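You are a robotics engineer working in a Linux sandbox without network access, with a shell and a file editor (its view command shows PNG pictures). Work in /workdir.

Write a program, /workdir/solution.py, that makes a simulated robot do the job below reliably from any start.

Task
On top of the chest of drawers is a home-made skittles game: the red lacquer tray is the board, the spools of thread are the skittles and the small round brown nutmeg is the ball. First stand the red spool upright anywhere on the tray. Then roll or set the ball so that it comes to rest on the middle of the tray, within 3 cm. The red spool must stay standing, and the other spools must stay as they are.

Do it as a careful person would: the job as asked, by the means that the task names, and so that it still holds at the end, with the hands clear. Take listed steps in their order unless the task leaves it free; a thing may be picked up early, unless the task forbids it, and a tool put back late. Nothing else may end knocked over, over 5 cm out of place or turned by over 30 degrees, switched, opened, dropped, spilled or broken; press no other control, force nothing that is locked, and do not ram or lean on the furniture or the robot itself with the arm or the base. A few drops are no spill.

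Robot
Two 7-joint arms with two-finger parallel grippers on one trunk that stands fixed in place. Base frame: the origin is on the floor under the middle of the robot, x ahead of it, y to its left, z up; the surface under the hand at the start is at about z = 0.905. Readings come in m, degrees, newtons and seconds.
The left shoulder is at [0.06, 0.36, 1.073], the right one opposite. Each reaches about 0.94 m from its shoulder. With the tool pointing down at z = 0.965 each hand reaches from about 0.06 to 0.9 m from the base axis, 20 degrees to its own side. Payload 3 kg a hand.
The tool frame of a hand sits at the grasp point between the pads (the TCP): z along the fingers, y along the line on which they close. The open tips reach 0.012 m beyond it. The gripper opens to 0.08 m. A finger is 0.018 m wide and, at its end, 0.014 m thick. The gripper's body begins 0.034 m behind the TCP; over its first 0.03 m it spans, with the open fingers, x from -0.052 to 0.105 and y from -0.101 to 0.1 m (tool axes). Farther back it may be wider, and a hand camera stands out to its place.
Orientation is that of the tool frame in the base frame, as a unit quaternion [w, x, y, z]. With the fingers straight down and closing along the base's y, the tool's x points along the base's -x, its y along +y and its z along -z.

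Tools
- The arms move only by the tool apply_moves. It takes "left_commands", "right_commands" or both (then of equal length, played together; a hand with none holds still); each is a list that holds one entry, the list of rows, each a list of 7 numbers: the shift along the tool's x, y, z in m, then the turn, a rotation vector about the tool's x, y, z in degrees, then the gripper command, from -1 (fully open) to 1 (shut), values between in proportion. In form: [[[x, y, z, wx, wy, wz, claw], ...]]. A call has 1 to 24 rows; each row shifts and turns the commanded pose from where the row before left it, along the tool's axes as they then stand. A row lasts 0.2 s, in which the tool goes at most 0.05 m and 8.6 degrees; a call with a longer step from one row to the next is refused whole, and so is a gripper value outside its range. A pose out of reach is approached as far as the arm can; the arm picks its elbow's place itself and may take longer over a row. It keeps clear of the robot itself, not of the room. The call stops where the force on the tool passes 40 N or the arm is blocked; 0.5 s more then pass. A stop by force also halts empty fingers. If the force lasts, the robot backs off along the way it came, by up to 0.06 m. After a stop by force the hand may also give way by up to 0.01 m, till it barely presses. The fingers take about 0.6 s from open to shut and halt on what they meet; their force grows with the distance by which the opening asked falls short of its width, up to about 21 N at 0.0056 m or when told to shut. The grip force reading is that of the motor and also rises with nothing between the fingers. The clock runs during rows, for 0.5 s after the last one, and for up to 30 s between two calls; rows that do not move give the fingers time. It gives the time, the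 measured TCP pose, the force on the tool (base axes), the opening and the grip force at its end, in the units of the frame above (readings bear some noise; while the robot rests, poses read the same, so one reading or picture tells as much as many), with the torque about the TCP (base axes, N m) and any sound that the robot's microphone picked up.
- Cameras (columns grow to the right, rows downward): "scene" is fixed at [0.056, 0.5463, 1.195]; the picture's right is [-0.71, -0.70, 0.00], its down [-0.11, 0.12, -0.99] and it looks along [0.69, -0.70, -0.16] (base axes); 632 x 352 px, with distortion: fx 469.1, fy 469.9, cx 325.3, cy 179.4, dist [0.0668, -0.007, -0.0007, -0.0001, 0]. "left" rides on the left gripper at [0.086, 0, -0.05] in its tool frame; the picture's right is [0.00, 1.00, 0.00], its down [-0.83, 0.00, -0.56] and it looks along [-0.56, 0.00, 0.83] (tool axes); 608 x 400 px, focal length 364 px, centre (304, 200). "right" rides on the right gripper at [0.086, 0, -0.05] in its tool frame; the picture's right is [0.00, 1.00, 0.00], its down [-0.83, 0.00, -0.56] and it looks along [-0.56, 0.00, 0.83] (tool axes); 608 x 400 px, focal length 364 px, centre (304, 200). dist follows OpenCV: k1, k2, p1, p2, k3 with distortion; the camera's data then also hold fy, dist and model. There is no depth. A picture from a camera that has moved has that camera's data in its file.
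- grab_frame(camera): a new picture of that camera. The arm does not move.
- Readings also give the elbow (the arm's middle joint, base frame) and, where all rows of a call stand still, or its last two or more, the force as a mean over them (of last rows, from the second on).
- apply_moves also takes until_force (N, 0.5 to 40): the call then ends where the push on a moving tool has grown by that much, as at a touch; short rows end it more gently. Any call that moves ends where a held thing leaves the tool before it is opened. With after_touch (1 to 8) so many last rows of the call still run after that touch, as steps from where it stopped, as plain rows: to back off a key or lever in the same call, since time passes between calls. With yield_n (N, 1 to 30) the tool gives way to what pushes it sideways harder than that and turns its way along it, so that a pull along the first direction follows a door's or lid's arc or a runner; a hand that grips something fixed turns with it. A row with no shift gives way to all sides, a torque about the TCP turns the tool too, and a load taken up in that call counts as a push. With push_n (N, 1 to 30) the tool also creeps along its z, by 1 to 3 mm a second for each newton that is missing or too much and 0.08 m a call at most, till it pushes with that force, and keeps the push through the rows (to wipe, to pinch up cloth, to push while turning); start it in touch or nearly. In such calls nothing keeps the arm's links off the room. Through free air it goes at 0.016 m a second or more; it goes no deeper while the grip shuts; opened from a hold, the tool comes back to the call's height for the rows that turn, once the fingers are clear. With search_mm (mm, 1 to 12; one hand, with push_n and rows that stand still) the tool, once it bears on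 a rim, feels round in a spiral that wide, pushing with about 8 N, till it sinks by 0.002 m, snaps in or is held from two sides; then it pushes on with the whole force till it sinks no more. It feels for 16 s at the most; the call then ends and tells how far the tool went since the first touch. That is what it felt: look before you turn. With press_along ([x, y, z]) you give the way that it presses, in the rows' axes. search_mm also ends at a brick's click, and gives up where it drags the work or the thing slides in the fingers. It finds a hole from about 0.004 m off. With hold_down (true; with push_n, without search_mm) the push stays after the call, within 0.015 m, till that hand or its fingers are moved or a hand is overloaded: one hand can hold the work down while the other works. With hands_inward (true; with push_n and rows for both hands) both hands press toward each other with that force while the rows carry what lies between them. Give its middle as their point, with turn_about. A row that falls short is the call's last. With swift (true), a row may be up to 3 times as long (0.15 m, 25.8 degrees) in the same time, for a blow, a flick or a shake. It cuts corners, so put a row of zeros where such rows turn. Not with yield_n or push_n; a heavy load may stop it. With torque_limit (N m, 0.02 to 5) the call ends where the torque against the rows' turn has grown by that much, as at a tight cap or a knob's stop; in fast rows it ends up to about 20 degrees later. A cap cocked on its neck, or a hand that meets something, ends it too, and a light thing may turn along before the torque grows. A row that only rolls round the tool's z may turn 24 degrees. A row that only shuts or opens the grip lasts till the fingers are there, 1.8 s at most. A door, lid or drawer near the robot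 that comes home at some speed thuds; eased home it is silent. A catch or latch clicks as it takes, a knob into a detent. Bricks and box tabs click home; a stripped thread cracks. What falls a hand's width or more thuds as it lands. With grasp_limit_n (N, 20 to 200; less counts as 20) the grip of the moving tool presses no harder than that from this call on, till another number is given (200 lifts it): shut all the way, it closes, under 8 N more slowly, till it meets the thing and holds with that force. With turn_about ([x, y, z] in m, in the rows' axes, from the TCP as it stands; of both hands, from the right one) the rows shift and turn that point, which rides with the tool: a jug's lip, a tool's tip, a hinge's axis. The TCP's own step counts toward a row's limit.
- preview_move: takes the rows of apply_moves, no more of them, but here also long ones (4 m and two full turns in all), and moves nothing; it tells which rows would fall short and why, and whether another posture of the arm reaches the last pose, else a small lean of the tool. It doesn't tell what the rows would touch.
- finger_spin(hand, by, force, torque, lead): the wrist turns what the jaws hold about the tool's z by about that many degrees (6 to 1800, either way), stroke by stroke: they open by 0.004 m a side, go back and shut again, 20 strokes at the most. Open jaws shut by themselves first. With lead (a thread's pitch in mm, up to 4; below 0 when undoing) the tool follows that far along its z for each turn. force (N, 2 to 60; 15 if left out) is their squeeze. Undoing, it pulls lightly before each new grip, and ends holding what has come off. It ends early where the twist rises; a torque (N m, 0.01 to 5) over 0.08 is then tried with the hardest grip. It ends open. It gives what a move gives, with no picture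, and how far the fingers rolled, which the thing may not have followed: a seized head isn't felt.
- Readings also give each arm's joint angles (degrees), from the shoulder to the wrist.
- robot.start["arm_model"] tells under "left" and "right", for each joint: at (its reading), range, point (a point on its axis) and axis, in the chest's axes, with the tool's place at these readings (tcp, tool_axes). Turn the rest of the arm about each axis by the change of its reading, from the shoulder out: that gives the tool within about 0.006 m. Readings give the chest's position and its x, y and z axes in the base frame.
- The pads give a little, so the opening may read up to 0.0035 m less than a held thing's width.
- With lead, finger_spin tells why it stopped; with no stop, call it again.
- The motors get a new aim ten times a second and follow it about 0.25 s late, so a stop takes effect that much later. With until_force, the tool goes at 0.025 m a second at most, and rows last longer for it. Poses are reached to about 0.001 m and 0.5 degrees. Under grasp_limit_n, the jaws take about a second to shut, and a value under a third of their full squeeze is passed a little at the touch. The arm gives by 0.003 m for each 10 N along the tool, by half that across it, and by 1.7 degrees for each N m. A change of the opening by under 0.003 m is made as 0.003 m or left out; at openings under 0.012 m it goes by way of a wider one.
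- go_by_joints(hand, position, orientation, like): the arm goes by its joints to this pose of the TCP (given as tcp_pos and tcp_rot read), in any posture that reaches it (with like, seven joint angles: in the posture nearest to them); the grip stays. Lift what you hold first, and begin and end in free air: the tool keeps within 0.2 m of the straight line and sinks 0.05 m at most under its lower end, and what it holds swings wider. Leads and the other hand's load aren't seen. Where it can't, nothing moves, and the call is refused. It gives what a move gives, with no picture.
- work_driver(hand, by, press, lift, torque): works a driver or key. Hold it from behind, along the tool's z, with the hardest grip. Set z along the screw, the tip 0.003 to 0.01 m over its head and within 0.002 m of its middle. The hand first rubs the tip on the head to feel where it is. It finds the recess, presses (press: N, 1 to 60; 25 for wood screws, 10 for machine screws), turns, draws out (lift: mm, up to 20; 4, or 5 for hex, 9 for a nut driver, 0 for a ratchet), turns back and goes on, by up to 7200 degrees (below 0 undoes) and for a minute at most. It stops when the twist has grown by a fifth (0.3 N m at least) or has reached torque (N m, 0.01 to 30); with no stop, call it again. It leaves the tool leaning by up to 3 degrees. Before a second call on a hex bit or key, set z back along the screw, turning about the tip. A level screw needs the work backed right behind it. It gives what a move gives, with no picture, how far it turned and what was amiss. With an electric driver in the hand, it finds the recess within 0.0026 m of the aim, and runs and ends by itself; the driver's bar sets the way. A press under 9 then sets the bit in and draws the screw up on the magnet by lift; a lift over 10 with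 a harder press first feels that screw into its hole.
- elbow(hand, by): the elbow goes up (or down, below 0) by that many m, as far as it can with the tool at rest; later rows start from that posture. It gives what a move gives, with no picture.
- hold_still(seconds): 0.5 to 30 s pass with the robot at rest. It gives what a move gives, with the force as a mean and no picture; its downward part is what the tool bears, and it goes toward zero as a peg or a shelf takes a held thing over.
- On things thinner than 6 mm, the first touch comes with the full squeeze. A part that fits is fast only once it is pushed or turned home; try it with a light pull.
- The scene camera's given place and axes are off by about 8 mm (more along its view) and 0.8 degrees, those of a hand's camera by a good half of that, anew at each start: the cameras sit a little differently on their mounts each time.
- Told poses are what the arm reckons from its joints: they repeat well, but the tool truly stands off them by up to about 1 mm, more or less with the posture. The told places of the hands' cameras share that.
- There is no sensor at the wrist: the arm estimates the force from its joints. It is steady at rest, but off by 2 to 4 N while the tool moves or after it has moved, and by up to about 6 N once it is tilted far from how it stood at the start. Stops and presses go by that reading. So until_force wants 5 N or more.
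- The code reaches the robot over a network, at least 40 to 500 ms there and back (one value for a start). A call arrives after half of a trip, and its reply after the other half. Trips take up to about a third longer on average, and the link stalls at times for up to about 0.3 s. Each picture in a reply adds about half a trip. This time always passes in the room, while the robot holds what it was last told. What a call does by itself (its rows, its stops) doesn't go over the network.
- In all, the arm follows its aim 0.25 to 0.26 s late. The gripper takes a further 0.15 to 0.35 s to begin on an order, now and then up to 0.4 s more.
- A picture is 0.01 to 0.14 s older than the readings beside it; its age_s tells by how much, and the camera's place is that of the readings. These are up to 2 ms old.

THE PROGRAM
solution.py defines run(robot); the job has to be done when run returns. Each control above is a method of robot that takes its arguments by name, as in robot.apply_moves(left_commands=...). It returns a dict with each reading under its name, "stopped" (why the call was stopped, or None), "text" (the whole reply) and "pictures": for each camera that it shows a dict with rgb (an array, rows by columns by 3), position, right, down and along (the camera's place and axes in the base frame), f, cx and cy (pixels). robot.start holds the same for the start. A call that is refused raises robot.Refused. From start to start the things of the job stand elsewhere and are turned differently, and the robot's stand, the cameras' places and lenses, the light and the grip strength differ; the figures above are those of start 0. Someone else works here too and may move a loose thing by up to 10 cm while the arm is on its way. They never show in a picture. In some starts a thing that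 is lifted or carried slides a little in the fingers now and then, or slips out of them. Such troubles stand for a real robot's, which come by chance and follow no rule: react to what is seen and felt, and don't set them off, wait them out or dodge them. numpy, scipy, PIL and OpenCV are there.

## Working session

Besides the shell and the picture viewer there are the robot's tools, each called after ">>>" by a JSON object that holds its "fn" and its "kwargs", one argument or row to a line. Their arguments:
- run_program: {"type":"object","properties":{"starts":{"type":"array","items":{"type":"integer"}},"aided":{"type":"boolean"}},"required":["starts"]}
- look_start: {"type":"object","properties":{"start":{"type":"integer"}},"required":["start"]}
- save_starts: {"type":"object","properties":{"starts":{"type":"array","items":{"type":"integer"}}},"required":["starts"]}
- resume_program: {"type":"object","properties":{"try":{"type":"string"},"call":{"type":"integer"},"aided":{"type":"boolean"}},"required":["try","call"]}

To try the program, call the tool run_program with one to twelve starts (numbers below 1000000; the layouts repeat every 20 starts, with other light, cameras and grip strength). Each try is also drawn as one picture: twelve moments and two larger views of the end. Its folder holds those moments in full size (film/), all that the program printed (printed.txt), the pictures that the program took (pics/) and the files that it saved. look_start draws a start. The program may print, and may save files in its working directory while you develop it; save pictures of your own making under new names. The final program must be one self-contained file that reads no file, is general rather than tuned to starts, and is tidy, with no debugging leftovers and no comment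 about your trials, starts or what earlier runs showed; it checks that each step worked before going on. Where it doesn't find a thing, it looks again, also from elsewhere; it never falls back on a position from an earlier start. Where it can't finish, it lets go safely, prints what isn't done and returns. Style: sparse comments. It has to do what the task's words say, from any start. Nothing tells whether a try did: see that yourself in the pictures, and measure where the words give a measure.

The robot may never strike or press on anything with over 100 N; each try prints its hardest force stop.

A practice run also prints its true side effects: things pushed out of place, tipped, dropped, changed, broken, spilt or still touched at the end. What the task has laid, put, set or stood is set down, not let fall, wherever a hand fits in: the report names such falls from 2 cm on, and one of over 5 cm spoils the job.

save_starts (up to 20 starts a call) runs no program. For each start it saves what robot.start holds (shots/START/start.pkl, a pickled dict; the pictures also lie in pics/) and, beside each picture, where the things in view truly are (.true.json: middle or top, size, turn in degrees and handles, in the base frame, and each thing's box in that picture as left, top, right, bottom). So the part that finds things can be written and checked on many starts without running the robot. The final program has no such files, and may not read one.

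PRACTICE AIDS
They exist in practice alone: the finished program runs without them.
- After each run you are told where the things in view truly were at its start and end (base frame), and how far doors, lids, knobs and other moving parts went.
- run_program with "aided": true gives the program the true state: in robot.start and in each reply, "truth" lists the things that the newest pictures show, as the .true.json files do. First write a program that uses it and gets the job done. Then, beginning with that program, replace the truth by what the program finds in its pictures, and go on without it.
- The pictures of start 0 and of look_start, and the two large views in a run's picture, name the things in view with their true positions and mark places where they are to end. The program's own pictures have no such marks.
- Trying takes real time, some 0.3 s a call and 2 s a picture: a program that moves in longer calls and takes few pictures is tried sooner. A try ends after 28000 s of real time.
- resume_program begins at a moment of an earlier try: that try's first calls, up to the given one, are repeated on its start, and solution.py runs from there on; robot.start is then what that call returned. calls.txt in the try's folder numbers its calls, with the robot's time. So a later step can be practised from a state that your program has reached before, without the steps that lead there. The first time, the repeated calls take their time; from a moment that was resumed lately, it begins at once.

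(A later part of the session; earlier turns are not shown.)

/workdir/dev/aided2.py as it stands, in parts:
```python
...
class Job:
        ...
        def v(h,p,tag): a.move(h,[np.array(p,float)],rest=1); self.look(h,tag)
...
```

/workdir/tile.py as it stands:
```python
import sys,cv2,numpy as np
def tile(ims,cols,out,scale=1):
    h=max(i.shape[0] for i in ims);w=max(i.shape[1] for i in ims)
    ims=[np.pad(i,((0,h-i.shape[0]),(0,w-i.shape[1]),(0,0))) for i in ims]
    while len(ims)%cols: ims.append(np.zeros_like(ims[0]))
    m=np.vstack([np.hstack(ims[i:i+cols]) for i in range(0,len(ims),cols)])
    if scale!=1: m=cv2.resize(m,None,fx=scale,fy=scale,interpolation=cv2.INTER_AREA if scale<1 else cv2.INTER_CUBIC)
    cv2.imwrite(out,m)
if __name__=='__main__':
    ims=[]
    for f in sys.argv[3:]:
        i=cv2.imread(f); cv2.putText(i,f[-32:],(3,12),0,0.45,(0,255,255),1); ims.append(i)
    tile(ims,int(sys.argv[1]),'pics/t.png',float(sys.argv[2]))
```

>>> {"fn": "run_program", "kwargs": {
  "starts": [23,24,25,27,28,29,30,32,33,34,35,36],
  "aided": true
}}

```text
start 23: the program ran to its end; ended at 62 s after 52 calls; force stops 0; side effects: none; picture: runs/010_start23/film.png
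truly, at the start (base frame, m): spool of thread middle [0.494, 0.065, 0.922], turned -162.0 degrees; tray top [0.622, -0.14, 0.91], turned 90.0 degrees; nutmeg middle [0.64, 0.127, 0.916], turned -167.0 degrees; hand vacuum power button middle [0.658, 0.3, 1.057], slid to -0.0 (shut 0.0, open 0.002); hand vacuum middle [0.578, 0.3, 0.98], turned 0.0 degrees; spool of thread middle [0.702, -0.21, 0.927], turned 0.0 degrees; spool of thread middle [0.702, -0.15, 0.927], turned 0.0 degrees; lacquer serving tray middle [0.622, -0.14, 0.915], turned 90.0 degrees; spool of thread middle [0.702, -0.09, 0.927], turned 0.0 degrees; lucky gourd ornament middle [0.72, 0.47, 0.95], turned -90.0 degrees; chest origami drawer middle [0.531, 0.322, 0.779], slid to 0.0 (shut 0.0, open 0.302); chest towel drawer middle [0.531, -0.122, 0.779], slid to -0.0 (shut 0.0, open 0.302); pendulum clock door middle [0.691, -0.641, 1.28], turned to 0.0 degrees (shut 0.0, open 100.0)
truly, at the end (base frame, m): spool of thread middle [0.557, -0.034, 0.927], turned -162.0 degrees; tray top [0.622, -0.14, 0.91], turned 90.0 degrees; nutmeg middle [0.623, -0.141, 0.921], turned -166.0 degrees; hand vacuum power button middle [0.658, 0.3, 1.057], slid to -0.0 (shut 0.0, open 0.002); hand vacuum middle [0.578, 0.3, 0.98], turned 0.0 degrees; pendulum clock door middle [0.691, -0.641, 1.28], turned to 0.0 degrees (shut 0.0, open 100.0); spool of thread middle [0.702, -0.09, 0.927], turned 0.0 degrees; lacquer serving tray middle [0.622, -0.14, 0.915], turned 90.0 degrees; spool of thread middle [0.702, -0.15, 0.927], turned 0.0 degrees
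truly, parts that move: hand vacuum power button slides from 0 (shut) to 2 (open) mm: -0 at the start, -0 to -0 on the way, -0 at the end; chest origami drawer slides from 0 (shut) to 302 (open) mm: 0 at the start, 0 to 0 on the way, 0 at the end; chest towel drawer slides from 0 (shut) to 302 (open) mm: -0 at the start, -0 to -0 on the way, -0 at the end; pendulum clock door turns from 0 (shut) to 100 (open) degrees: 0 at the start, 0 to 0 on the way, 0 at the end; chest shirt drawer slides from 0 (shut) to 302 (open) mm: 0 at the start, 0 to 0 on the way, 0 at the end

start 24: the program ran to its end; ended at 87 s after 56 calls; force stops 0; side effects: none; picture: runs/010_start24/film.png
truly, at the start (base frame, m): spool of thread middle [0.487, 0.073, 0.922], turned -37.0 degrees; tray top [0.53, -0.146, 0.91], turned 90.0 degrees; nutmeg middle [0.428, 0.061, 0.916], turned 53.0 degrees; hand vacuum power button middle [0.608, 0.25, 1.057], slid to -0.0 (shut 0.0, open 0.002); hand vacuum middle [0.528, 0.25, 0.98], turned 0.0 degrees; spool of thread middle [0.61, -0.216, 0.927], turned 0.0 degrees; spool of thread middle [0.61, -0.156, 0.927], turned 0.0 degrees; spool of thread middle [0.61, -0.096, 0.927], turned 0.0 degrees; lacquer serving tray middle [0.53, -0.146, 0.915], turned 90.0 degrees; lucky gourd ornament middle [0.67, 0.42, 0.95], turned -90.0 degrees; chest origami drawer middle [0.481, 0.272, 0.779], slid to 0.0 (shut 0.0, open 0.302); chest towel drawer middle [0.481, -0.172, 0.779], slid to -0.0 (shut 0.0, open 0.302)
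truly, at the end (base frame, m): spool of thread middle [0.595, -0.04, 0.927], turned -33.0 degrees; tray top [0.53, -0.146, 0.91], turned 90.0 degrees; nutmeg middle [0.53, -0.147, 0.921], turned 74.0 degrees; hand vacuum power button middle [0.608, 0.25, 1.057], slid to -0.0 (shut 0.0, open 0.002); hand vacuum middle [0.528, 0.25, 0.98], turned 0.0 degrees; pendulum clock door middle [0.641, -0.691, 1.28], turned to 0.0 degrees (shut 0.0, open 100.0); spool of thread middle [0.61, -0.096, 0.927], turned 0.0 degrees; lacquer serving tray middle [0.53, -0.146, 0.915], turned 90.0 degrees; spool of thread middle [0.61, -0.156, 0.927], turned 0.0 degrees
truly, parts that move: hand vacuum power button slides from 0 (shut) to 2 (open) mm: -0 at the start, -0 to -0 on the way, -0 at the end; chest origami drawer slides from 0 (shut) to 302 (open) mm: 0 at the start, 0 to 0 on the way, 0 at the end; chest towel drawer slides from 0 (shut) to 302 (open) mm: -0 at the start, -0 to -0 on the way, -0 at the end; chest sock drawer slides from 0 (shut) to 302 (open) mm: -0 at the start, -0 to -0 on the way, -0 at the end; chest shirt drawer slides from 0 (shut) to 302 (open) mm: 0 at the start, 0 to 0 on the way, 0 at the end; pendulum clock door turns from 0 (shut) to 100 (open) degrees: 0 at the start, 0 to 0 on the way, 0 at the end

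start 25: the program ran to its end; ended at 74 s after 55 calls; force stops 0; side effects: none; picture: runs/010_start25/film.png
truly, at the start (base frame, m): spool of thread middle [0.565, 0.099, 0.922], turned -159.0 degrees; tray top [0.703, -0.14, 0.91], turned 90.0 degrees; nutmeg middle [0.662, 0.126, 0.916], turned 132.0 degrees; hand vacuum power button middle [0.708, 0.3, 1.057], slid to -0.0 (shut 0.0, open 0.002); hand vacuum middle [0.628, 0.3, 0.98], turned 0.0 degrees; spool of thread middle [0.783, -0.21, 0.927], turned 0.0 degrees; lacquer serving tray middle [0.703, -0.14, 0.915], turned 90.0 degrees; spool of thread middle [0.783, -0.15, 0.927], turned 0.0 degrees; chest origami drawer middle [0.581, 0.322, 0.779], slid to 0.0 (shut 0.0, open 0.302); pendulum clock door middle [0.741, -0.641, 1.28], turned to 0.0 degrees (shut 0.0, open 100.0); spool of thread middle [0.783, -0.09, 0.927], turned 0.0 degrees; lucky gourd ornament middle [0.77, 0.47, 0.95], turned -90.0 degrees
truly, at the end (base frame, m): spool of thread middle [0.639, -0.035, 0.927], turned -159.0 degrees; tray top [0.703, -0.14, 0.91], turned 90.0 degrees; nutmeg middle [0.703, -0.14, 0.921], turned 68.0 degrees; lacquer serving tray middle [0.703, -0.14, 0.915], turned 90.0 degrees; hand vacuum power button middle [0.708, 0.3, 1.057], slid to -0.0 (shut 0.0, open 0.002); spool of thread middle [0.783, -0.09, 0.927], turned 0.0 degrees; spool of thread middle [0.783, -0.15, 0.927], turned 0.0 degrees; hand vacuum middle [0.628, 0.3, 0.98], turned 0.0 degrees
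truly, parts that move: hand vacuum power button slides from 0 (shut) to 2 (open) mm: -0 at the start, -0 to -0 on the way, -0 at the end; chest origami drawer slides from 0 (shut) to 302 (open) mm: 0 at the start, 0 to 0 on the way, 0 at the end; pendulum clock door turns from 0 (shut) to 100 (open) degrees: 0 at the start, 0 to 0 on the way, 0 at the end; chest towel drawer slides from 0 (shut) to 302 (open) mm: -0 at the start, -0 to -0 on the way, -0 at the end; chest shirt drawer slides from 0 (shut) to 302 (open) mm: 0 at the start, 0 to 0 on the way, 0 at the end; chest sock drawer slides from 0 (shut) to 302 (open) mm: -0 at the start, -0 to -0 on the way, -0 at the end

start 27: the program ran to its end; ended at 58 s after 52 calls; force stops 0; side effects: none; picture: runs/010_start27/film.png
truly, at the start (base frame, m): spool of thread middle [0.646, 0.153, 0.922], turned 36.0 degrees; tray top [0.58, -0.055, 0.91], turned 90.0 degrees; nutmeg middle [0.486, 0.185, 0.916], turned 144.0 degrees; hand vacuum power button middle [0.658, 0.35, 1.057], slid to -0.0 (shut 0.0, open 0.002); spool of thread middle [0.66, -0.125, 0.927], turned 0.0 degrees; spool of thread middle [0.66, -0.065, 0.927], turned 0.0 degrees; hand vacuum middle [0.578, 0.35, 0.98], turned 0.0 degrees; lacquer serving tray middle [0.58, -0.055, 0.915], turned 90.0 degrees; spool of thread middle [0.66, -0.005, 0.927], turned 0.0 degrees; chest towel drawer middle [0.531, -0.072, 0.779], slid to -0.0 (shut 0.0, open 0.302); lucky gourd ornament middle [0.72, 0.52, 0.95], turned -90.0 degrees; chest origami drawer middle [0.531, 0.372, 0.779], slid to 0.0 (shut 0.0, open 0.302)
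truly, at the end (base frame, m): spool of thread middle [0.645, 0.05, 0.927], turned 56.0 degrees; tray top [0.58, -0.055, 0.91], turned 90.0 degrees; nutmeg middle [0.58, -0.056, 0.921], turned 144.0 degrees; hand vacuum power button middle [0.658, 0.35, 1.057], slid to -0.0 (shut 0.0, open 0.002); spool of thread middle [0.66, -0.005, 0.927], turned 0.0 degrees; lacquer serving tray middle [0.58, -0.055, 0.915], turned 90.0 degrees; pendulum clock door middle [0.691, -0.591, 1.28], turned to 0.0 degrees (shut 0.0, open 100.0); spool of thread middle [0.66, -0.065, 0.927], turned 0.0 degrees; hand vacuum middle [0.578, 0.35, 0.98], turned 0.0 degrees; spool of thread middle [0.66, -0.125, 0.927], turned 0.0 degrees
truly, parts that move: hand vacuum power button slides from 0 (shut) to 2 (open) mm: -0 at the start, -0 to -0 on the way, -0 at the end; chest towel drawer slides from 0 (shut) to 302 (open) mm: -0 at the start, -0 to -0 on the way, -0 at the end; chest origami drawer slides from 0 (shut) to 302 (open) mm: 0 at the start, 0 to 0 on the way, 0 at the end; chest sock drawer slides from 0 (shut) to 302 (open) mm: -0 at the start, -0 to -0 on the way, -0 at the end; chest shirt drawer slides from 0 (shut) to 302 (open) mm: 0 at the start, 0 to 0 on the way, 0 at the end; pendulum clock door turns from 0 (shut) to 100 (open) degrees: 0 at the start, 0 to 0 on the way, 0 at the end

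start 28: the program ran to its end; ended at 80 s after 55 calls; force stops 0; side effects: none; picture: runs/010_start28/film.png
truly, at the start (base frame, m): spool of thread middle [0.443, 0.131, 0.922], turned 46.0 degrees; tray top [0.58, -0.083, 0.91], turned 90.0 degrees; nutmeg middle [0.496, 0.136, 0.916], turned 149.0 degrees; hand vacuum power button middle [0.658, 0.3, 1.057], slid to -0.0 (shut 0.0, open 0.002); hand vacuum middle [0.578, 0.3, 0.98], turned 0.0 degrees; spool of thread middle [0.66, -0.153, 0.927], turned 0.0 degrees; lacquer serving tray middle [0.58, -0.083, 0.915], turned 90.0 degrees; spool of thread middle [0.66, -0.093, 0.927], turned 0.0 degrees; spool of thread middle [0.66, -0.033, 0.927], turned 0.0 degrees; lucky gourd ornament middle [0.72, 0.47, 0.95], turned -90.0 degrees; chest towel drawer middle [0.531, -0.122, 0.779], slid to -0.0 (shut 0.0, open 0.302); chest origami drawer middle [0.531, 0.322, 0.779], slid to 0.0 (shut 0.0, open 0.302)
truly, at the end (base frame, m): spool of thread middle [0.644, 0.02, 0.927], turned 86.0 degrees; tray top [0.58, -0.083, 0.91], turned 90.0 degrees; nutmeg middle [0.58, -0.084, 0.921], turned 122.0 degrees; lacquer serving tray middle [0.58, -0.083, 0.915], turned 90.0 degrees; spool of thread middle [0.66, -0.033, 0.927], turned 0.0 degrees; spool of thread middle [0.66, -0.093, 0.927], turned 0.0 degrees; spool of thread middle [0.66, -0.153, 0.927], turned 0.0 degrees; hand vacuum power button middle [0.658, 0.3, 1.057], slid to -0.0 (shut 0.0, open 0.002); hand vacuum middle [0.578, 0.3, 0.98], turned 0.0 degrees
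truly, parts that move: hand vacuum power button slides from 0 (shut) to 2 (open) mm: -0 at the start, -0 to -0 on the way, -0 at the end; chest towel drawer slides from 0 (shut) to 302 (open) mm: -0 at the start, -0 to -0 on the way, -0 at the end; chest origami drawer slides from 0 (shut) to 302 (open) mm: 0 at the start, 0 to 0 on the way, 0 at the end; chest shirt drawer slides from 0 (shut) to 302 (open) mm: 0 at the start, 0 to 0 on the way, 0 at the end

start 29: the program ran to its end; ended at 57 s after 51 calls; force stops 0; side effects: none; picture: runs/010_start29/film.png
truly, at the start (base frame, m): spool of thread middle [0.585, 0.154, 0.922], turned 4.0 degrees; tray top [0.58, -0.091, 0.91], turned 90.0 degrees; nutmeg middle [0.481, 0.146, 0.916], turned -5.0 degrees; hand vacuum power button middle [0.658, 0.3, 1.057], slid to -0.0 (shut 0.0, open 0.002); hand vacuum middle [0.578, 0.3, 0.98], turned 0.0 degrees; spool of thread middle [0.66, -0.161, 0.927], turned 0.0 degrees; lucky gourd ornament middle [0.72, 0.47, 0.95], turned -90.0 degrees; spool of thread middle [0.66, -0.101, 0.927], turned 0.0 degrees; lacquer serving tray middle [0.58, -0.091, 0.915], turned 90.0 degrees; spool of thread middle [0.66, -0.041, 0.927], turned 0.0 degrees; chest origami drawer middle [0.531, 0.322, 0.779], slid to 0.0 (shut 0.0, open 0.302); pendulum clock door middle [0.691, -0.641, 1.28], turned to 0.0 degrees (shut 0.0, open 100.0)
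truly, at the end (base frame, m): spool of thread middle [0.645, 0.015, 0.927], turned -76.0 degrees; tray top [0.58, -0.091, 0.91], turned 90.0 degrees; nutmeg middle [0.58, -0.091, 0.921], turned -2.0 degrees; spool of thread middle [0.66, -0.041, 0.927], turned 0.0 degrees; lacquer serving tray middle [0.58, -0.091, 0.915], turned 90.0 degrees; spool of thread middle [0.66, -0.101, 0.927], turned 0.0 degrees; spool of thread middle [0.66, -0.161, 0.927], turned 0.0 degrees; hand vacuum power button middle [0.658, 0.3, 1.057], slid to -0.0 (shut 0.0, open 0.002); hand vacuum middle [0.578, 0.3, 0.98], turned 0.0 degrees
truly, parts that move: hand vacuum power button slides from 0 (shut) to 2 (open) mm: -0 at the start, -0 to -0 on the way, -0 at the end; chest origami drawer slides from 0 (shut) to 302 (open) mm: 0 at the start, 0 to 0 on the way, 0 at the end; pendulum clock door turns from 0 (shut) to 100 (open) degrees: 0 at the start, 0 to 0 on the way, 0 at the end; chest towel drawer slides from 0 (shut) to 302 (open) mm: -0 at the start, -0 to -0 on the way, -0 at the end; chest sock drawer slides from 0 (shut) to 302 (open) mm: -0 at the start, -0 to -0 on the way, -0 at the end; chest shirt drawer slides from 0 (shut) to 302 (open) mm: 0 at the start, 0 to 0 on the way, 0 at the end

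start 30: the program ran to its end; ended at 72 s after 52 calls; force stops 0; side effects: none; picture: runs/010_start30/film.png
truly, at the start (base frame, m): spool of thread middle [0.396, 0.058, 0.922], turned -37.0 degrees; tray top [0.591, -0.09, 0.91], turned 90.0 degrees; nutmeg middle [0.583, 0.182, 0.916], turned -40.0 degrees; hand vacuum power button middle [0.608, 0.35, 1.057], slid to -0.0 (shut 0.0, open 0.002); hand vacuum middle [0.528, 0.35, 0.98], turned 0.0 degrees; spool of thread middle [0.671, -0.16, 0.927], turned 0.0 degrees; spool of thread middle [0.671, -0.1, 0.927], turned 0.0 degrees; lacquer serving tray middle [0.591, -0.09, 0.915], turned 90.0 degrees; spool of thread middle [0.671, -0.04, 0.927], turned 0.0 degrees; lucky gourd ornament middle [0.67, 0.52, 0.95], turned -90.0 degrees; pendulum clock door middle [0.641, -0.591, 1.28], turned to 0.0 degrees (shut 0.0, open 100.0); chest origami drawer middle [0.481, 0.372, 0.779], slid to 0.0 (shut 0.0, open 0.302); chest towel drawer middle [0.481, -0.072, 0.779], slid to -0.0 (shut 0.0, open 0.302)
truly, at the end (base frame, m): spool of thread middle [0.526, 0.015, 0.927], turned -38.0 degrees; tray top [0.591, -0.09, 0.91], turned 90.0 degrees; nutmeg middle [0.591, -0.09, 0.921], turned -30.0 degrees; pendulum clock door middle [0.641, -0.591, 1.28], turned to 0.0 degrees (shut 0.0, open 100.0); hand vacuum power button middle [0.608, 0.35, 1.057], slid to -0.0 (shut 0.0, open 0.002); spool of thread middle [0.671, -0.04, 0.927], turned 0.0 degrees; hand vacuum middle [0.528, 0.35, 0.98], turned 0.0 degrees; lacquer serving tray middle [0.591, -0.09, 0.915], turned 90.0 degrees; spool of thread middle [0.671, -0.1, 0.927], turned 0.0 degrees; spool of thread middle [0.671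, -0.16, 0.927], turned 0.0 degrees
truly, parts that move: hand vacuum power button slides from 0 (shut) to 2 (open) mm: -0 at the start, -0 to -0 on the way, -0 at the end; pendulum clock door turns from 0 (shut) to 100 (open) degrees: 0 at the start, 0 to 0 on the way, 0 at the end; chest origami drawer slides from 0 (shut) to 302 (open) mm: 0 at the start, 0 to 0 on the way, 0 at the end; chest towel drawer slides from 0 (shut) to 302 (open) mm: -0 at the start, -0 to -0 on the way, -0 at the end; pendulum clock winding crank turns from 0 (shut) to 360 (open) degrees: 0 at the start, 0 to 0 on the way, 0 at the end; chest shirt drawer slides from 0 (shut) to 302 (open) mm: 0 at the start, 0 to 0 on the way, 0 at the end

start 32: the program ran to its end; ended at 73 s after 53 calls; force stops 0; side effects: none; picture: runs/010_start32/film.png
truly, at the start (base frame, m): spool of thread middle [0.637, 0.176, 0.922], turned -164.0 degrees; tray top [0.562, -0.09, 0.91], turned 90.0 degrees; nutmeg middle [0.558, 0.103, 0.916], turned -114.0 degrees; hand vacuum power button middle [0.608, 0.35, 1.057], slid to -0.0 (shut 0.0, open 0.002); hand vacuum middle [0.528, 0.35, 0.98], turned 0.0 degrees; spool of thread middle [0.642, -0.16, 0.927], turned 0.0 degrees; spool of thread middle [0.642, -0.1, 0.927], turned 0.0 degrees; lacquer serving tray middle [0.562, -0.09, 0.915], turned 90.0 degrees; spool of thread middle [0.642, -0.04, 0.927], turned 0.0 degrees; lucky gourd ornament middle [0.67, 0.52, 0.95], turned -90.0 degrees; chest towel drawer middle [0.481, -0.072, 0.779], slid to -0.0 (shut 0.0, open 0.302); chest origami drawer middle [0.481, 0.372, 0.779], slid to 0.0 (shut 0.0, open 0.302)
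truly, at the end (base frame, m): spool of thread middle [0.628, 0.016, 0.927], turned -164.0 degrees; tray top [0.562, -0.09, 0.91], turned 90.0 degrees; nutmeg middle [0.563, -0.09, 0.921], turned -53.0 degrees; hand vacuum power button middle [0.608, 0.35, 1.057], slid to -0.0 (shut 0.0, open 0.002); pendulum clock door middle [0.641, -0.591, 1.28], turned to 0.0 degrees (shut 0.0, open 100.0); spool of thread middle [0.642, -0.04, 0.927], turned 0.0 degrees; hand vacuum middle [0.528, 0.35, 0.98], turned 0.0 degrees; lacquer serving tray middle [0.562, -0.09, 0.915], turned 90.0 degrees; spool of thread middle [0.642, -0.1, 0.927], turned 0.0 degrees; spool of thread middle [0.642, -0.16, 0.927], turned 0.0 degrees
truly, parts that move: hand vacuum power button slides from 0 (shut) to 2 (open) mm: -0 at the start, -0 to -0 on the way, -0 at the end; chest towel drawer slides from 0 (shut) to 302 (open) mm: -0 at the start, -0 to -0 on the way, -0 at the end; chest origami drawer slides from 0 (shut) to 302 (open) mm: 0 at the start, 0 to 0 on the way, 0 at the end; chest shirt drawer slides from 0 (shut) to 302 (open) mm: 0 at the start, 0 to 0 on the way, 0 at the end; pendulum clock door turns from 0 (shut) to 100 (open) degrees: 0 at the start, 0 to 0 on the way, 0 at the end

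start 33: the program ran to its end; ended at 74 s after 51 calls; force stops 0; side effects: none; picture: runs/010_start33/film.png
truly, at the start (base frame, m): spool of thread middle [0.469, 0.09, 0.922], turned -143.0 degrees; tray top [0.661, -0.14, 0.91], turned 90.0 degrees; nutmeg middle [0.541, 0.155, 0.916], turned 83.0 degrees; hand vacuum power button middle [0.658, 0.3, 1.057], slid to -0.0 (shut 0.0, open 0.002); lacquer serving tray middle [0.661, -0.14, 0.915], turned 90.0 degrees; spool of thread middle [0.741, -0.21, 0.927], turned 0.0 degrees; spool of thread middle [0.741, -0.15, 0.927], turned 0.0 degrees; spool of thread middle [0.741, -0.09, 0.927], turned 0.0 degrees; hand vacuum middle [0.578, 0.3, 0.98], turned 0.0 degrees; chest towel drawer middle [0.531, -0.122, 0.779], slid to -0.0 (shut 0.0, open 0.302); lucky gourd ornament middle [0.72, 0.47, 0.95], turned -90.0 degrees; chest origami drawer middle [0.531, 0.322, 0.779], slid to 0.0 (shut 0.0, open 0.302)
truly, at the end (base frame, m): spool of thread middle [0.597, -0.244, 0.927], turned -142.0 degrees; tray top [0.661, -0.14, 0.91], turned 90.0 degrees; nutmeg middle [0.661, -0.139, 0.921], turned 52.0 degrees; lacquer serving tray middle [0.661, -0.14, 0.915], turned 90.0 degrees; spool of thread middle [0.741, -0.09, 0.927], turned 0.0 degrees; hand vacuum power button middle [0.658, 0.3, 1.057], slid to -0.0 (shut 0.0, open 0.002); spool of thread middle [0.741, -0.15, 0.927], turned 0.0 degrees; spool of thread middle [0.741, -0.21, 0.927], turned 0.0 degrees; hand vacuum middle [0.578, 0.3, 0.98], turned 0.0 degrees
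truly, parts that move: hand vacuum power button slides from 0 (shut) to 2 (open) mm: -0 at the start, -0 to -0 on the way, -0 at the end; chest towel drawer slides from 0 (shut) to 302 (open) mm: -0 at the start, -0 to -0 on the way, -0 at the end; chest origami drawer slides from 0 (shut) to 302 (open) mm: 0 at the start, 0 to 0 on the way, 0 at the end; chest shirt drawer slides from 0 (shut) to 302 (open) mm: 0 at the start, 0 to 0 on the way, 0 at the end; chest sock drawer slides from 0 (shut) to 302 (open) mm: -0 at the start, -0 to -0 on the way, -0 at the end

start 34: the program ran to its end; ended at 83 s after 56 calls; force stops 0; side effects: none; picture: runs/010_start34/film.png
truly, at the start (base frame, m): spool of thread middle [0.528, 0.165, 0.922], turned -30.0 degrees; tray top [0.58, -0.15, 0.91], turned 90.0 degrees; nutmeg middle [0.613, 0.207, 0.916], turned 107.0 degrees; hand vacuum power button middle [0.658, 0.35, 1.057], slid to -0.0 (shut 0.0, open 0.002); hand vacuum middle [0.578, 0.35, 0.98], turned 0.0 degrees; spool of thread middle [0.66, -0.22, 0.927], turned 0.0 degrees; spool of thread middle [0.66, -0.16, 0.927], turned 0.0 degrees; lacquer serving tray middle [0.58, -0.15, 0.915], turned 90.0 degrees; spool of thread middle [0.66, -0.1, 0.927], turned 0.0 degrees; lucky gourd ornament middle [0.72, 0.52, 0.95], turned -90.0 degrees; chest origami drawer middle [0.531, 0.372, 0.779], slid to 0.0 (shut 0.0, open 0.302); pendulum clock door middle [0.691, -0.591, 1.28], turned to 0.0 degrees (shut 0.0, open 100.0); chest towel drawer middle [0.531, -0.072, 0.779], slid to -0.0 (shut 0.0, open 0.302)
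truly, at the end (base frame, m): spool of thread middle [0.514, -0.044, 0.927], turned -17.0 degrees; tray top [0.58, -0.15, 0.91], turned 90.0 degrees; nutmeg middle [0.58, -0.149, 0.921], turned 67.0 degrees; hand vacuum power button middle [0.658, 0.35, 1.057], slid to -0.0 (shut 0.0, open 0.002); pendulum clock door middle [0.691, -0.591, 1.28], turned to 0.0 degrees (shut 0.0, open 100.0); hand vacuum middle [0.578, 0.35, 0.98], turned 0.0 degrees; spool of thread middle [0.66, -0.1, 0.927], turned 0.0 degrees; lacquer serving tray middle [0.58, -0.15, 0.915], turned 90.0 degrees; spool of thread middle [0.66, -0.16, 0.927], turned 0.0 degrees
truly, parts that move: hand vacuum power button slides from 0 (shut) to 2 (open) mm: -0 at the start, -0 to -0 on the way, -0 at the end; chest origami drawer slides from 0 (shut) to 302 (open) mm: 0 at the start, 0 to 0 on the way, 0 at the end; pendulum clock door turns from 0 (shut) to 100 (open) degrees: 0 at the start, 0 to 0 on the way, 0 at the end; chest towel drawer slides from 0 (shut) to 302 (open) mm: -0 at the start, -0 to -0 on the way, -0 at the end; chest shirt drawer slides from 0 (shut) to 302 (open) mm: 0 at the start, 0 to 0 on the way, 0 at the end; chest sock drawer slides from 0 (shut) to 302 (open) mm: -0 at the start, -0 to -0 on the way, -0 at the end

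start 35: the program ran to its end; ended at 75 s after 51 calls; force stops 0; side effects: none; picture: runs/010_start35/film.png
truly, at the start (base frame, m): spool of thread middle [0.597, 0.159, 0.922], turned 152.0 degrees; tray top [0.58, -0.04, 0.91], turned 90.0 degrees; nutmeg middle [0.54, 0.154, 0.916], turned -93.0 degrees; hand vacuum power button middle [0.658, 0.3, 1.057], slid to -0.0 (shut 0.0, open 0.002); hand vacuum middle [0.578, 0.3, 0.98], turned 0.0 degrees; spool of thread middle [0.66, -0.11, 0.927], turned 0.0 degrees; spool of thread middle [0.66, -0.05, 0.927], turned 0.0 degrees; lacquer serving tray middle [0.58, -0.04, 0.915], turned 90.0 degrees; spool of thread middle [0.66, 0.01, 0.927], turned 0.0 degrees; chest origami drawer middle [0.531, 0.322, 0.779], slid to 0.0 (shut 0.0, open 0.302); lucky gourd ornament middle [0.72, 0.47, 0.95], turned -90.0 degrees; chest towel drawer middle [0.531, -0.122, 0.779], slid to -0.0 (shut 0.0, open 0.302)
truly, at the end (base frame, m): spool of thread middle [0.645, 0.065, 0.927], turned -138.0 degrees; tray top [0.58, -0.04, 0.91], turned 90.0 degrees; nutmeg middle [0.58, -0.04, 0.921], turned -94.0 degrees; lacquer serving tray middle [0.58, -0.04, 0.915], turned 90.0 degrees; spool of thread middle [0.66, 0.01, 0.927], turned 0.0 degrees; spool of thread middle [0.66, -0.05, 0.927], turned 0.0 degrees; spool of thread middle [0.66, -0.11, 0.927], turned 0.0 degrees; hand vacuum power button middle [0.658, 0.3, 1.057], slid to -0.0 (shut 0.0, open 0.002); hand vacuum middle [0.578, 0.3, 0.98], turned 0.0 degrees
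truly, parts that move: hand vacuum power button slides from 0 (shut) to 2 (open) mm: -0 at the start, -0 to -0 on the way, -0 at the end; chest origami drawer slides from 0 (shut) to 302 (open) mm: 0 at the start, 0 to 0 on the way, 0 at the end; chest towel drawer slides from 0 (shut) to 302 (open) mm: -0 at the start, -0 to -0 on the way, -0 at the end; chest sock drawer slides from 0 (shut) to 302 (open) mm: -0 at the start, -0 to -0 on the way, -0 at the end

start 36: the program ran to its end; ended at 81 s after 55 calls; force stops 0; side effects: none; picture: runs/010_start36/film.png
truly, at the start (base frame, m): spool of thread middle [0.511, 0.201, 0.922], turned -51.0 degrees; tray top [0.678, -0.09, 0.91], turned 90.0 degrees; nutmeg middle [0.593, 0.204, 0.916], turned -75.0 degrees; hand vacuum power button middle [0.658, 0.35, 1.057], slid to -0.0 (shut 0.0, open 0.002); hand vacuum middle [0.578, 0.35, 0.98], turned 0.0 degrees; lucky gourd ornament middle [0.72, 0.52, 0.95], turned -90.0 degrees; lacquer serving tray middle [0.678, -0.09, 0.915], turned 90.0 degrees; spool of thread middle [0.758, -0.16, 0.927], turned 0.0 degrees; spool of thread middle [0.758, -0.1, 0.927], turned 0.0 degrees; spool of thread middle [0.758, -0.04, 0.927], turned 0.0 degrees; chest origami drawer middle [0.531, 0.372, 0.779], slid to 0.0 (shut 0.0, open 0.302); pendulum clock door middle [0.691, -0.591, 1.28], turned to 0.0 degrees (shut 0.0, open 100.0)
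truly, at the end (base frame, m): spool of thread middle [0.744, 0.016, 0.927], turned -134.0 degrees; tray top [0.678, -0.09, 0.91], turned 90.0 degrees; nutmeg middle [0.678, -0.091, 0.921], turned -115.0 degrees; lacquer serving tray middle [0.678, -0.09, 0.915], turned 90.0 degrees; spool of thread middle [0.758, -0.04, 0.927], turned 0.0 degrees; hand vacuum power button middle [0.658, 0.35, 1.057], slid to -0.0 (shut 0.0, open 0.002); spool of thread middle [0.758, -0.1, 0.927], turned 0.0 degrees; spool of thread middle [0.758, -0.16, 0.927], turned 0.0 degrees; hand vacuum middle [0.578, 0.35, 0.98], turned 0.0 degrees
truly, parts that move: hand vacuum power button slides from 0 (shut) to 2 (open) mm: -0 at the start, -0 to -0 on the way, -0 at the end; chest origami drawer slides from 0 (shut) to 302 (open) mm: 0 at the start, 0 to 0 on the way, 0 at the end; pendulum clock door turns from 0 (shut) to 100 (open) degrees: 0 at the start, 0 to 0 on the way, 0 at the end; chest towel drawer slides from 0 (shut) to 302 (open) mm: -0 at the start, -0 to -0 on the way, -0 at the end; chest sock drawer slides from 0 (shut) to 302 (open) mm: -0 at the start, -0 to -0 on the way, -0 at the end; chest shirt drawer slides from 0 (shut) to 302 (open) mm: 0 at the start, 0 to 0 on the way, 0 at the end
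```

```bash
cd /workdir && grep -E "MOVED|LOST|NO |TEXT" runs/010_*/dbg.txt | cut -c1-230; grep -h PLAN runs/010_*/dbg.txt | sed 's/array//g' | tr -s ' ' | cut -c1-170; cat > all.py <<'E'
import sys,pickle,cv2,tile,glob
ims=[]
for r in sorted(glob.glob('runs/'+sys.argv[1]+'/log.pkl')):
    L=pickle.load(open(r,'rb'))
    for t in sys.argv[4:]:
        for l in [l for l in L if l['tag']==t][-1:]:
            im=l['pic']['rgb'][:,:,::-1].copy(); cv2.putText(im,r.split('/')[1]+' '+l['tag'],(3,20),0,0.7,(0,255,255),2); ims.append(im)
tile.tile(ims,int(sys.argv[2]),'pics/t.png',float(sys.argv[3]))
E
python3 all.py '010_*' 4 0.75 L1
```

```text
runs/010_start23/dbg.txt:     TEXT ["stopped in row 9 (left hand): the force on the tool changed by as much as was asked; the commanded pose now lies on the row's line, as far along as the tool got"]
runs/010_start23/dbg.txt:     TEXT ["stopped in row 9 (left hand): the force on the tool changed by as much as was asked; the commanded pose now lies on the row's line, as far along as the tool got"]
runs/010_start24/dbg.txt:MOVED red [0.487 0.073 0.922] [0.555 0.075 0.922]
runs/010_start24/dbg.txt:     TEXT ["stopped in row 9 (left hand): the force on the tool changed by as much as was asked; the commanded pose now lies on the row's line, as far along as the tool got"]
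runs/010_start24/dbg.txt:     TEXT ["stopped in row 9 (left hand): the force on the tool changed by as much as was asked; the commanded pose now lies on the row's line, as far along as the tool got"]
runs/010_start25/dbg.txt:     TEXT ["stopped in row 8 (right hand): the force on the tool changed by as much as was asked; the commanded pose now lies on the row's line, as far along as the tool got"]
runs/010_start25/dbg.txt:MOVED ball [0.662 0.126 0.916] [0.716 0.059 0.916]
runs/010_start25/dbg.txt:     TEXT ["stopped in row 8 (right hand): the force on the tool changed by as much as was asked; the commanded pose now lies on the row's line, as far along as the tool got"]
runs/010_start27/dbg.txt:     TEXT ["stopped in row 9 (left hand): the force on the tool changed by as much as was asked; the commanded pose now lies on the row's line, as far along as the tool got"]
runs/010_start27/dbg.txt:     TEXT ["stopped in row 8 (left hand): the force on the tool changed by as much as was asked; the commanded pose now lies on the row's line, as far along as the tool got"]
runs/010_start28/dbg.txt:MOVED red [0.443 0.131 0.922] [0.503 0.187 0.922]
runs/010_start28/dbg.txt:     TEXT ["stopped in row 9 (right hand): the force on the tool changed by as much as was asked; the commanded pose now lies on the row's line, as far along as the tool got"]
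runs/010_start28/dbg.txt:     TEXT ["stopped in row 9 (right hand): the force on the tool changed by as much as was asked; the commanded pose now lies on the row's line, as far along as the tool got"]
runs/010_start29/dbg.txt:     TEXT ["stopped in row 9 (right hand): the force on the tool changed by as much as was asked; the commanded pose now lies on the row's line, as far along as the tool got"]
runs/010_start30/dbg.txt:     TEXT ["stopped in row 9 (left hand): the force on the tool changed by as much as was asked; the commanded pose now lies on the row's line, as far along as the tool got"]
runs/010_start30/dbg.txt:     TEXT ["stopped in row 9 (left hand): the force on the tool changed by as much as was asked; the commanded pose now lies on the row's line, as far along as the tool got"]
runs/010_start32/dbg.txt:     TEXT ["stopped in row 8 (left hand): the force on the tool changed by as much as was asked; the commanded pose now lies on the row's line, as far along as the tool got"]
runs/010_start32/dbg.txt:     TEXT ["stopped in row 8 (left hand): the force on the tool changed by as much as was asked; the commanded pose now lies on the row's line, as far along as the tool got"]
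runs/010_start33/dbg.txt:     TEXT ["stopped in row 9 (right hand): the force on the tool changed by as much as was asked; the commanded pose now lies on the row's line, as far along as the tool got"]
runs/010_start33/dbg.txt:     TEXT ["stopped in row 9 (right hand): the force on the tool changed by as much as was asked; the commanded pose now lies on the row's line, as far along as the tool got"]
runs/010_start34/dbg.txt:MOVED red [0.528 0.165 0.922] [0.506 0.103 0.922]
runs/010_start34/dbg.txt:     TEXT ["stopped in row 9 (left hand): the force on the tool changed by as much as was asked; the commanded pose now lies on the row's line, as far along as the tool got"]
runs/010_start34/dbg.txt:     TEXT ["stopped in row 9 (left hand): the force on the tool changed by as much as was asked; the commanded pose now lies on the row's line, as far along as the tool got"]
runs/010_start35/dbg.txt:     TEXT ["stopped in row 8 (right hand): the force on the tool changed by as much as was asked; the commanded pose now lies on the row's line, as far along as the tool got"]
runs/010_start35/dbg.txt:     TEXT ["stopped in row 9 (right hand): the force on the tool changed by as much as was asked; the commanded pose now lies on the row's line, as far along as the tool got"]
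runs/010_start36/dbg.txt:MOVED red [0.511 0.201 0.922] [0.564 0.25  0.922]
runs/010_start36/dbg.txt:     TEXT ["stopped in row 9 (right hand): the force on the tool changed by as much as was asked; the commanded pose now lies on the row's line, as far along as the tool got"]
PLAN red Plan(hand='left', pick=([ 0.494, 0.065, 0.935, -30. , 0. ]), opening=0.05, put=([ 0.557, -0.035, 0.94 , -30. , 0. ])) 0.1
PLAN ball Plan(hand='left', pick=([0.64 , 0.127 , 0.9195, 0. , 0. ]), opening=0.05, put=([ 0.622 , -0.14 , 0.9245, 0. , 0. ])) 0.1
PLAN red Plan(hand='left', pick=([ 0.487, 0.073, 0.935, -40. , 0. ]), opening=0.05, put=([ 0.595, -0.041, 0.94 , -40. , 0. ])) 0.1
PLAN red Plan(hand='left', pick=([ 0.555, 0.075, 0.935, -30. , 0. ]), opening=0.05, put=([ 0.595, -0.041, 0.94 , -30. , 0. ])) 0.1
PLAN ball Plan(hand='left', pick=([ 0.428 , 0.061 , 0.9195, -50. , 0. ]), opening=0.05, put=([ 0.53 , -0.146 , 0.9245, -30. , 0. ])) 0.2
PLAN red Plan(hand='right', pick=([0.565, 0.099, 0.935, 0. , 0. ]), opening=0.05, put=([ 0.638, -0.035, 0.94 , 0. , 0. ])) 0.2
PLAN ball Plan(hand='right', pick=([0.662 , 0.126 , 0.9195, 0. , 0. ]), opening=0.05, put=([ 0.703 , -0.14 , 0.9245, 0. , 0. ])) 0.1
PLAN ball Plan(hand='right', pick=([7.160e-01, 5.900e-02, 9.195e-01, 8.000e+01, 0.000e+00]), opening=0.05, put=([ 0.703 , -0.14 , 0.9245, 20. , 0. ])) 0.1
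PLAN red Plan(hand='left', pick=([ 0.646, 0.153, 0.935, -60. , 0. ]), opening=0.05, put=([ 0.645, 0.05 , 0.94 , -40. , 0. ])) 0.1
PLAN ball Plan(hand='left', pick=([0.486 , 0.185 , 0.9195, 0. , 0. ]), opening=0.05, put=([ 0.58 , -0.055 , 0.9245, 0. , 0. ])) 0.2
PLAN red Plan(hand='right', pick=([ 0.443, 0.131, 0.935, -30. , 0. ]), opening=0.05, put=([ 6.45e-01, 2.20e-02, 9.40e-01, -3.00e+01, 0.00e+00])) 0.2
PLAN red Plan(hand='right', pick=([ 0.503, 0.187, 0.935, 100. , 0. ]), opening=0.05, put=([6.45e-01, 2.20e-02, 9.40e-01, 1.40e+02, 0.00e+00])) 0.2
PLAN ball Plan(hand='right', pick=([ 0.496 , 0.136 , 0.9195, 50. , 0. ]), opening=0.05, put=([ 0.58 , -0.083 , 0.9245, 20. , 0. ])) 0.2
PLAN red Plan(hand='right', pick=([ 0.585, 0.154, 0.935, 50. , 0. ]), opening=0.05, put=([ 6.45e-01, 1.40e-02, 9.40e-01, -3.00e+01, 0.00e+00])) 0.1
PLAN ball Plan(hand='right', pick=([ 0.481 , 0.146 , 0.9195, 20. , 0. ]), opening=0.05, put=([ 0.58 , -0.091 , 0.9245, 20. , 0. ])) 0.2
PLAN red Plan(hand='left', pick=([0.396, 0.058, 0.935, 0. , 0. ]), opening=0.05, put=([0.526, 0.015, 0.94 , 0. , 0. ])) 0.1
PLAN ball Plan(hand='left', pick=([ 0.583 , 0.182 , 0.9195, -40. , 0. ]), opening=0.05, put=([ 0.591 , -0.09 , 0.9245, -30. , 0. ])) 0.2
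PLAN red Plan(hand='left', pick=([ 0.637, 0.176, 0.935, -30. , 0. ]), opening=0.05, put=([ 6.27e-01, 1.50e-02, 9.40e-01, -3.00e+01, 0.00e+00])) 0.1
PLAN ball Plan(hand='left', pick=([ 0.558 , 0.103 , 0.9195, -90. , 0. ]), opening=0.05, put=([ 0.562 , -0.09 , 0.9245, -30. , 0. ])) 0.2
PLAN red Plan(hand='right', pick=([0.469, 0.09 , 0.935, 0. , 0. ]), opening=0.05, put=([ 0.596, -0.245, 0.94 , 0. , 0. ])) 0.2
PLAN ball Plan(hand='right', pick=([ 0.541 , 0.155 , 0.9195, 50. , 0. ]), opening=0.05, put=([ 0.661 , -0.14 , 0.9245, 20. , 0. ])) 0.1
PLAN red Plan(hand='right', pick=([0.528, 0.165, 0.935, 0. , 0. ]), opening=0.05, put=([ 0.515, -0.045, 0.94 , 0. , 0. ])) 0.1
PLAN red Plan(hand='left', pick=([0.506, 0.103, 0.935, 0. , 0. ]), opening=0.05, put=([ 0.515, -0.045, 0.94 , 0. , 0. ])) 0.1
PLAN ball Plan(hand='left', pick=([ 0.613 , 0.207 , 0.9195, 60. , 0. ]), opening=0.05, put=([ 0.58 , -0.15 , 0.9245, 20. , 0. ])) 0.2
PLAN red Plan(hand='right', pick=([ 0.597, 0.159, 0.935, 70. , 0. ]), opening=0.05, put=([6.45e-01, 6.50e-02, 9.40e-01, 1.40e+02, 0.00e+00])) 0.1
PLAN ball Plan(hand='right', pick=([ 0.54 , 0.154 , 0.9195, 90. , 0. ]), opening=0.05, put=([ 5.800e-01, -4.000e-02, 9.245e-01, 9.000e+01, 0.000e+00])) 0.1
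PLAN red Plan(hand='right', pick=([ 0.511, 0.201, 0.935, 40. , 0. ]), opening=0.05, put=([ 0.678, -0.195, 0.94 , 40. , 0. ])) 0.2
PLAN red Plan(hand='right', pick=([ 0.564, 0.25 , 0.935, 70. , -20. ]), opening=0.05, put=([ 7.43e-01, 1.50e-02, 9.40e-01, -3.00e+01, -2.00e+01])) 0.2
PLAN ball Plan(hand='right', pick=([ 0.593 , 0.204 , 0.9195, 60. , 0. ]), opening=0.05, put=([ 0.678 , -0.09 , 0.9245, 20. , 0. ])) 0.2
```

View /workdir/pics/t.png

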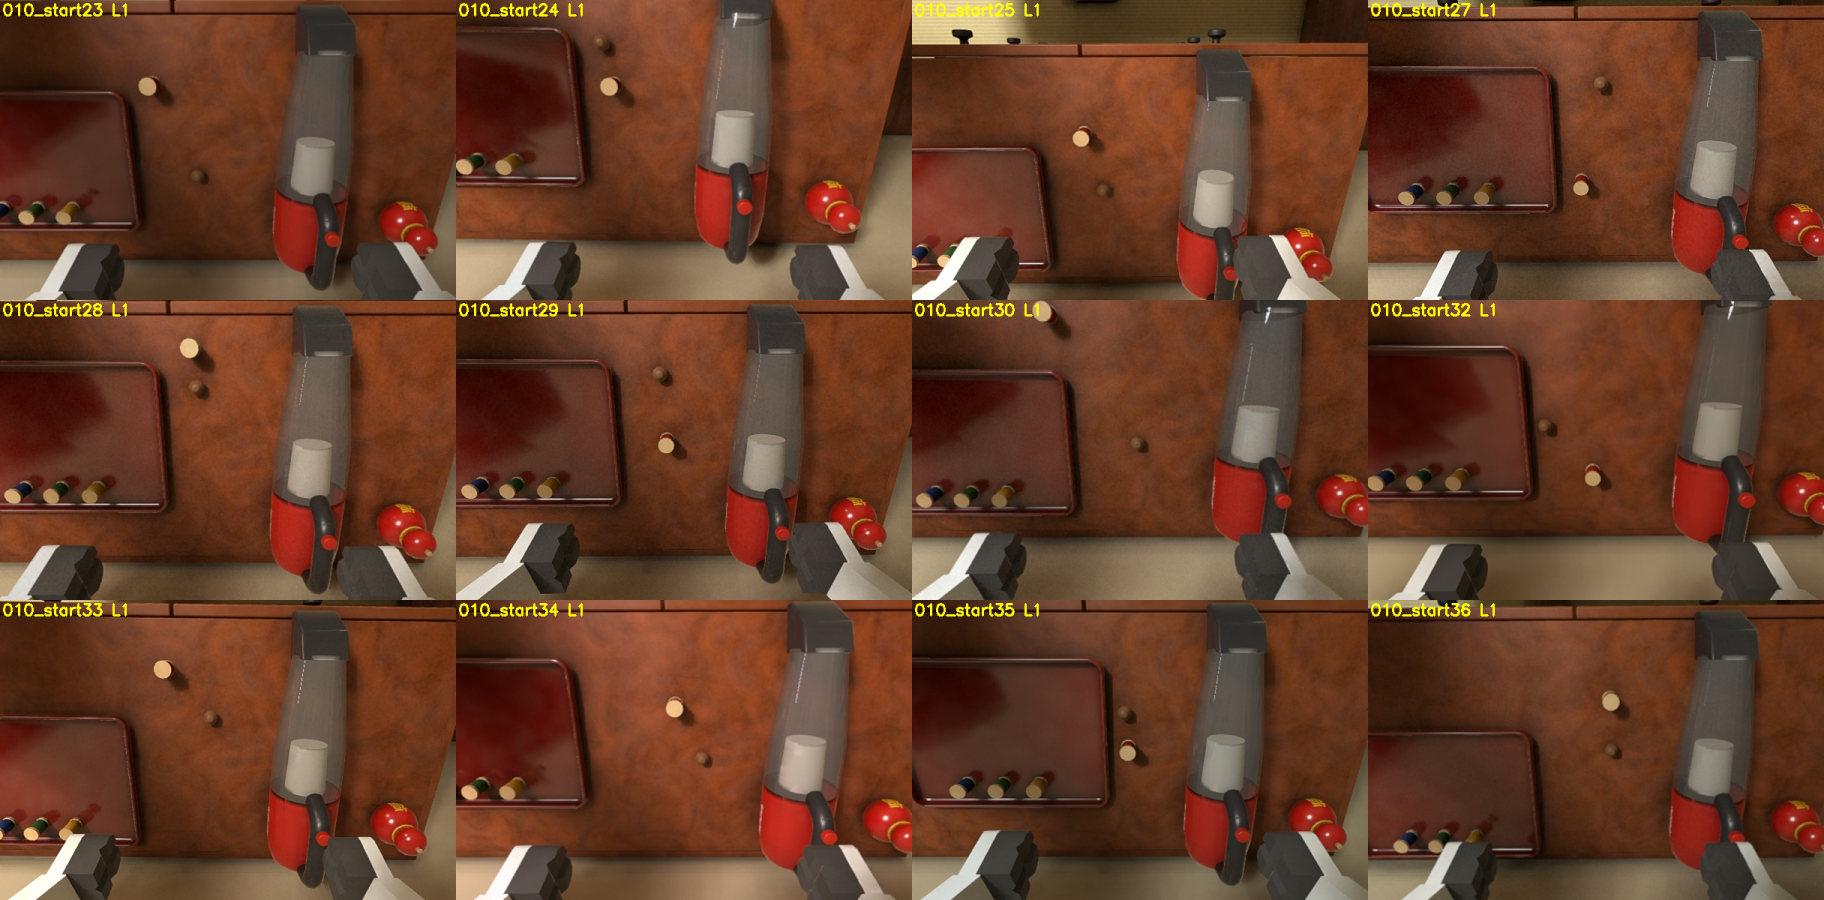

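```bash
cd /workdir && cat > dev/data.py <<'E'
import pickle,glob,numpy as np,sys
sys.path.insert(0,'/workdir/dev')
from geo import *
def runs(pat=('006_*','010_*')):
    for p in pat:
        for r in sorted(glob.glob(f'/workdir/runs/{p}/log.pkl')):
            yield r.split('/')[-2], pickle.load(open(r,'rb'))
def start_truth(name):
    n=int(name.split('start')[1])%20
    import json
    T={}
    out=[]
    for f in glob.glob(f'/workdir/shots/{n}/pics/*.true.json'):
        for o in json.load(open(f))['things']:
            T[(o['name'],str(o.get('centre')))]=o
    return list(T.values())
def proj(pic,P):
    d=np.asarray(P)-pic['position']; z=d@pic['along']
    return np.stack([pic['cx']+pic['f']*(d@pic['right'])/z,pic['cy']+pic['f']*(d@pic['down'])/z],-1),z
E
cat > crops.py <<'E'
import sys; sys.path.insert(0,'dev')
from data import *
import tile
thing=sys.argv[1]; tags=sys.argv[2:]
ims=[]
for name,L in runs():
    for t in tags:
        ls=[l for l in L if l['tag']==t]
        im=np.zeros((110,110,3),np.uint8)
        if ls:
            l=ls[-1]; p={k:np.array(v) for k,v in l['pic'].items() if k in('position','along','right','down','f','cx','cy')}
            uv,z=proj(p,l['things'][thing]); r=364*0.03/z
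            M=np.array([[2*r/110,0,uv[0]-r],[0,2*r/110,uv[1]-r]])
            im=cv2.warpAffine(l['pic']['rgb'][:,:,::-1],M,(110,110),flags=cv2.WARP_INVERSE_MAP|cv2.INTER_LINEAR)
            im=np.clip(im*1.5,0,255).astype(np.uint8)
        ims.append(im)
n=len(tags); ims=[ims[i*n+j] for j in range(n) for i in range(len(ims)//n)]
tile.tile(ims,len(ims)//n,'pics/t.png',1)
E
python3 crops.py ball R1 L1 L2 R2 R3 ball_hover ball_at ball_after end; python3 -c "
import pickle
L=pickle.load(open('runs/010_start23/log.pkl','rb'))
print({k:(v if k!='rgb' else v.shape) for k,v in L[0]['pic'].items()}); print(L[0]['state'].keys()); print([l['tag'] for l in L])"
```

```text
{'position': array([ 0.449 , -0.1387,  1.3322]), 'right': array([ 0.0024,  1.    , -0.0013]), 'down': array([ 0.9441, -0.0018,  0.3296]), 'along': array([ 0.3296, -0.0021, -0.9442]), 'f': 364.2, 'cx': 304.0, 'cy': 200.0, 'age_s': 0.022, 'rgb': (400, 608, 3)}
dict_keys(['stopped', 't', 'left_tcp_pos', 'left_tcp_rot', 'left_wrist_force', 'left_wrist_torque', 'left_opening', 'left_gripper_force', 'left_joint angles', 'left_elbow', 'right_tcp_pos', 'right_tcp_rot', 'right_wrist_force', 'right_wrist_torque', 'right_opening', 'right_gripper_force', 'right_joint angles', 'right_elbow', "right joints allow a turn about the tool's z of", 'chest position', 'chest axes'])
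['R1', 'L1', 'L2', 'L3', 'R2', 'R3', 'red_hover', 'red_at', 'red_shut', 'red_lift', 'red_over', 'red_down', 'red_let', 'red_after', 'red_overview', 'ball_hover', 'ball_at', 'ball_shut', 'ball_lift', 'ball_over', 'ball_down', 'ball_let', 'ball_after', 'end']
```

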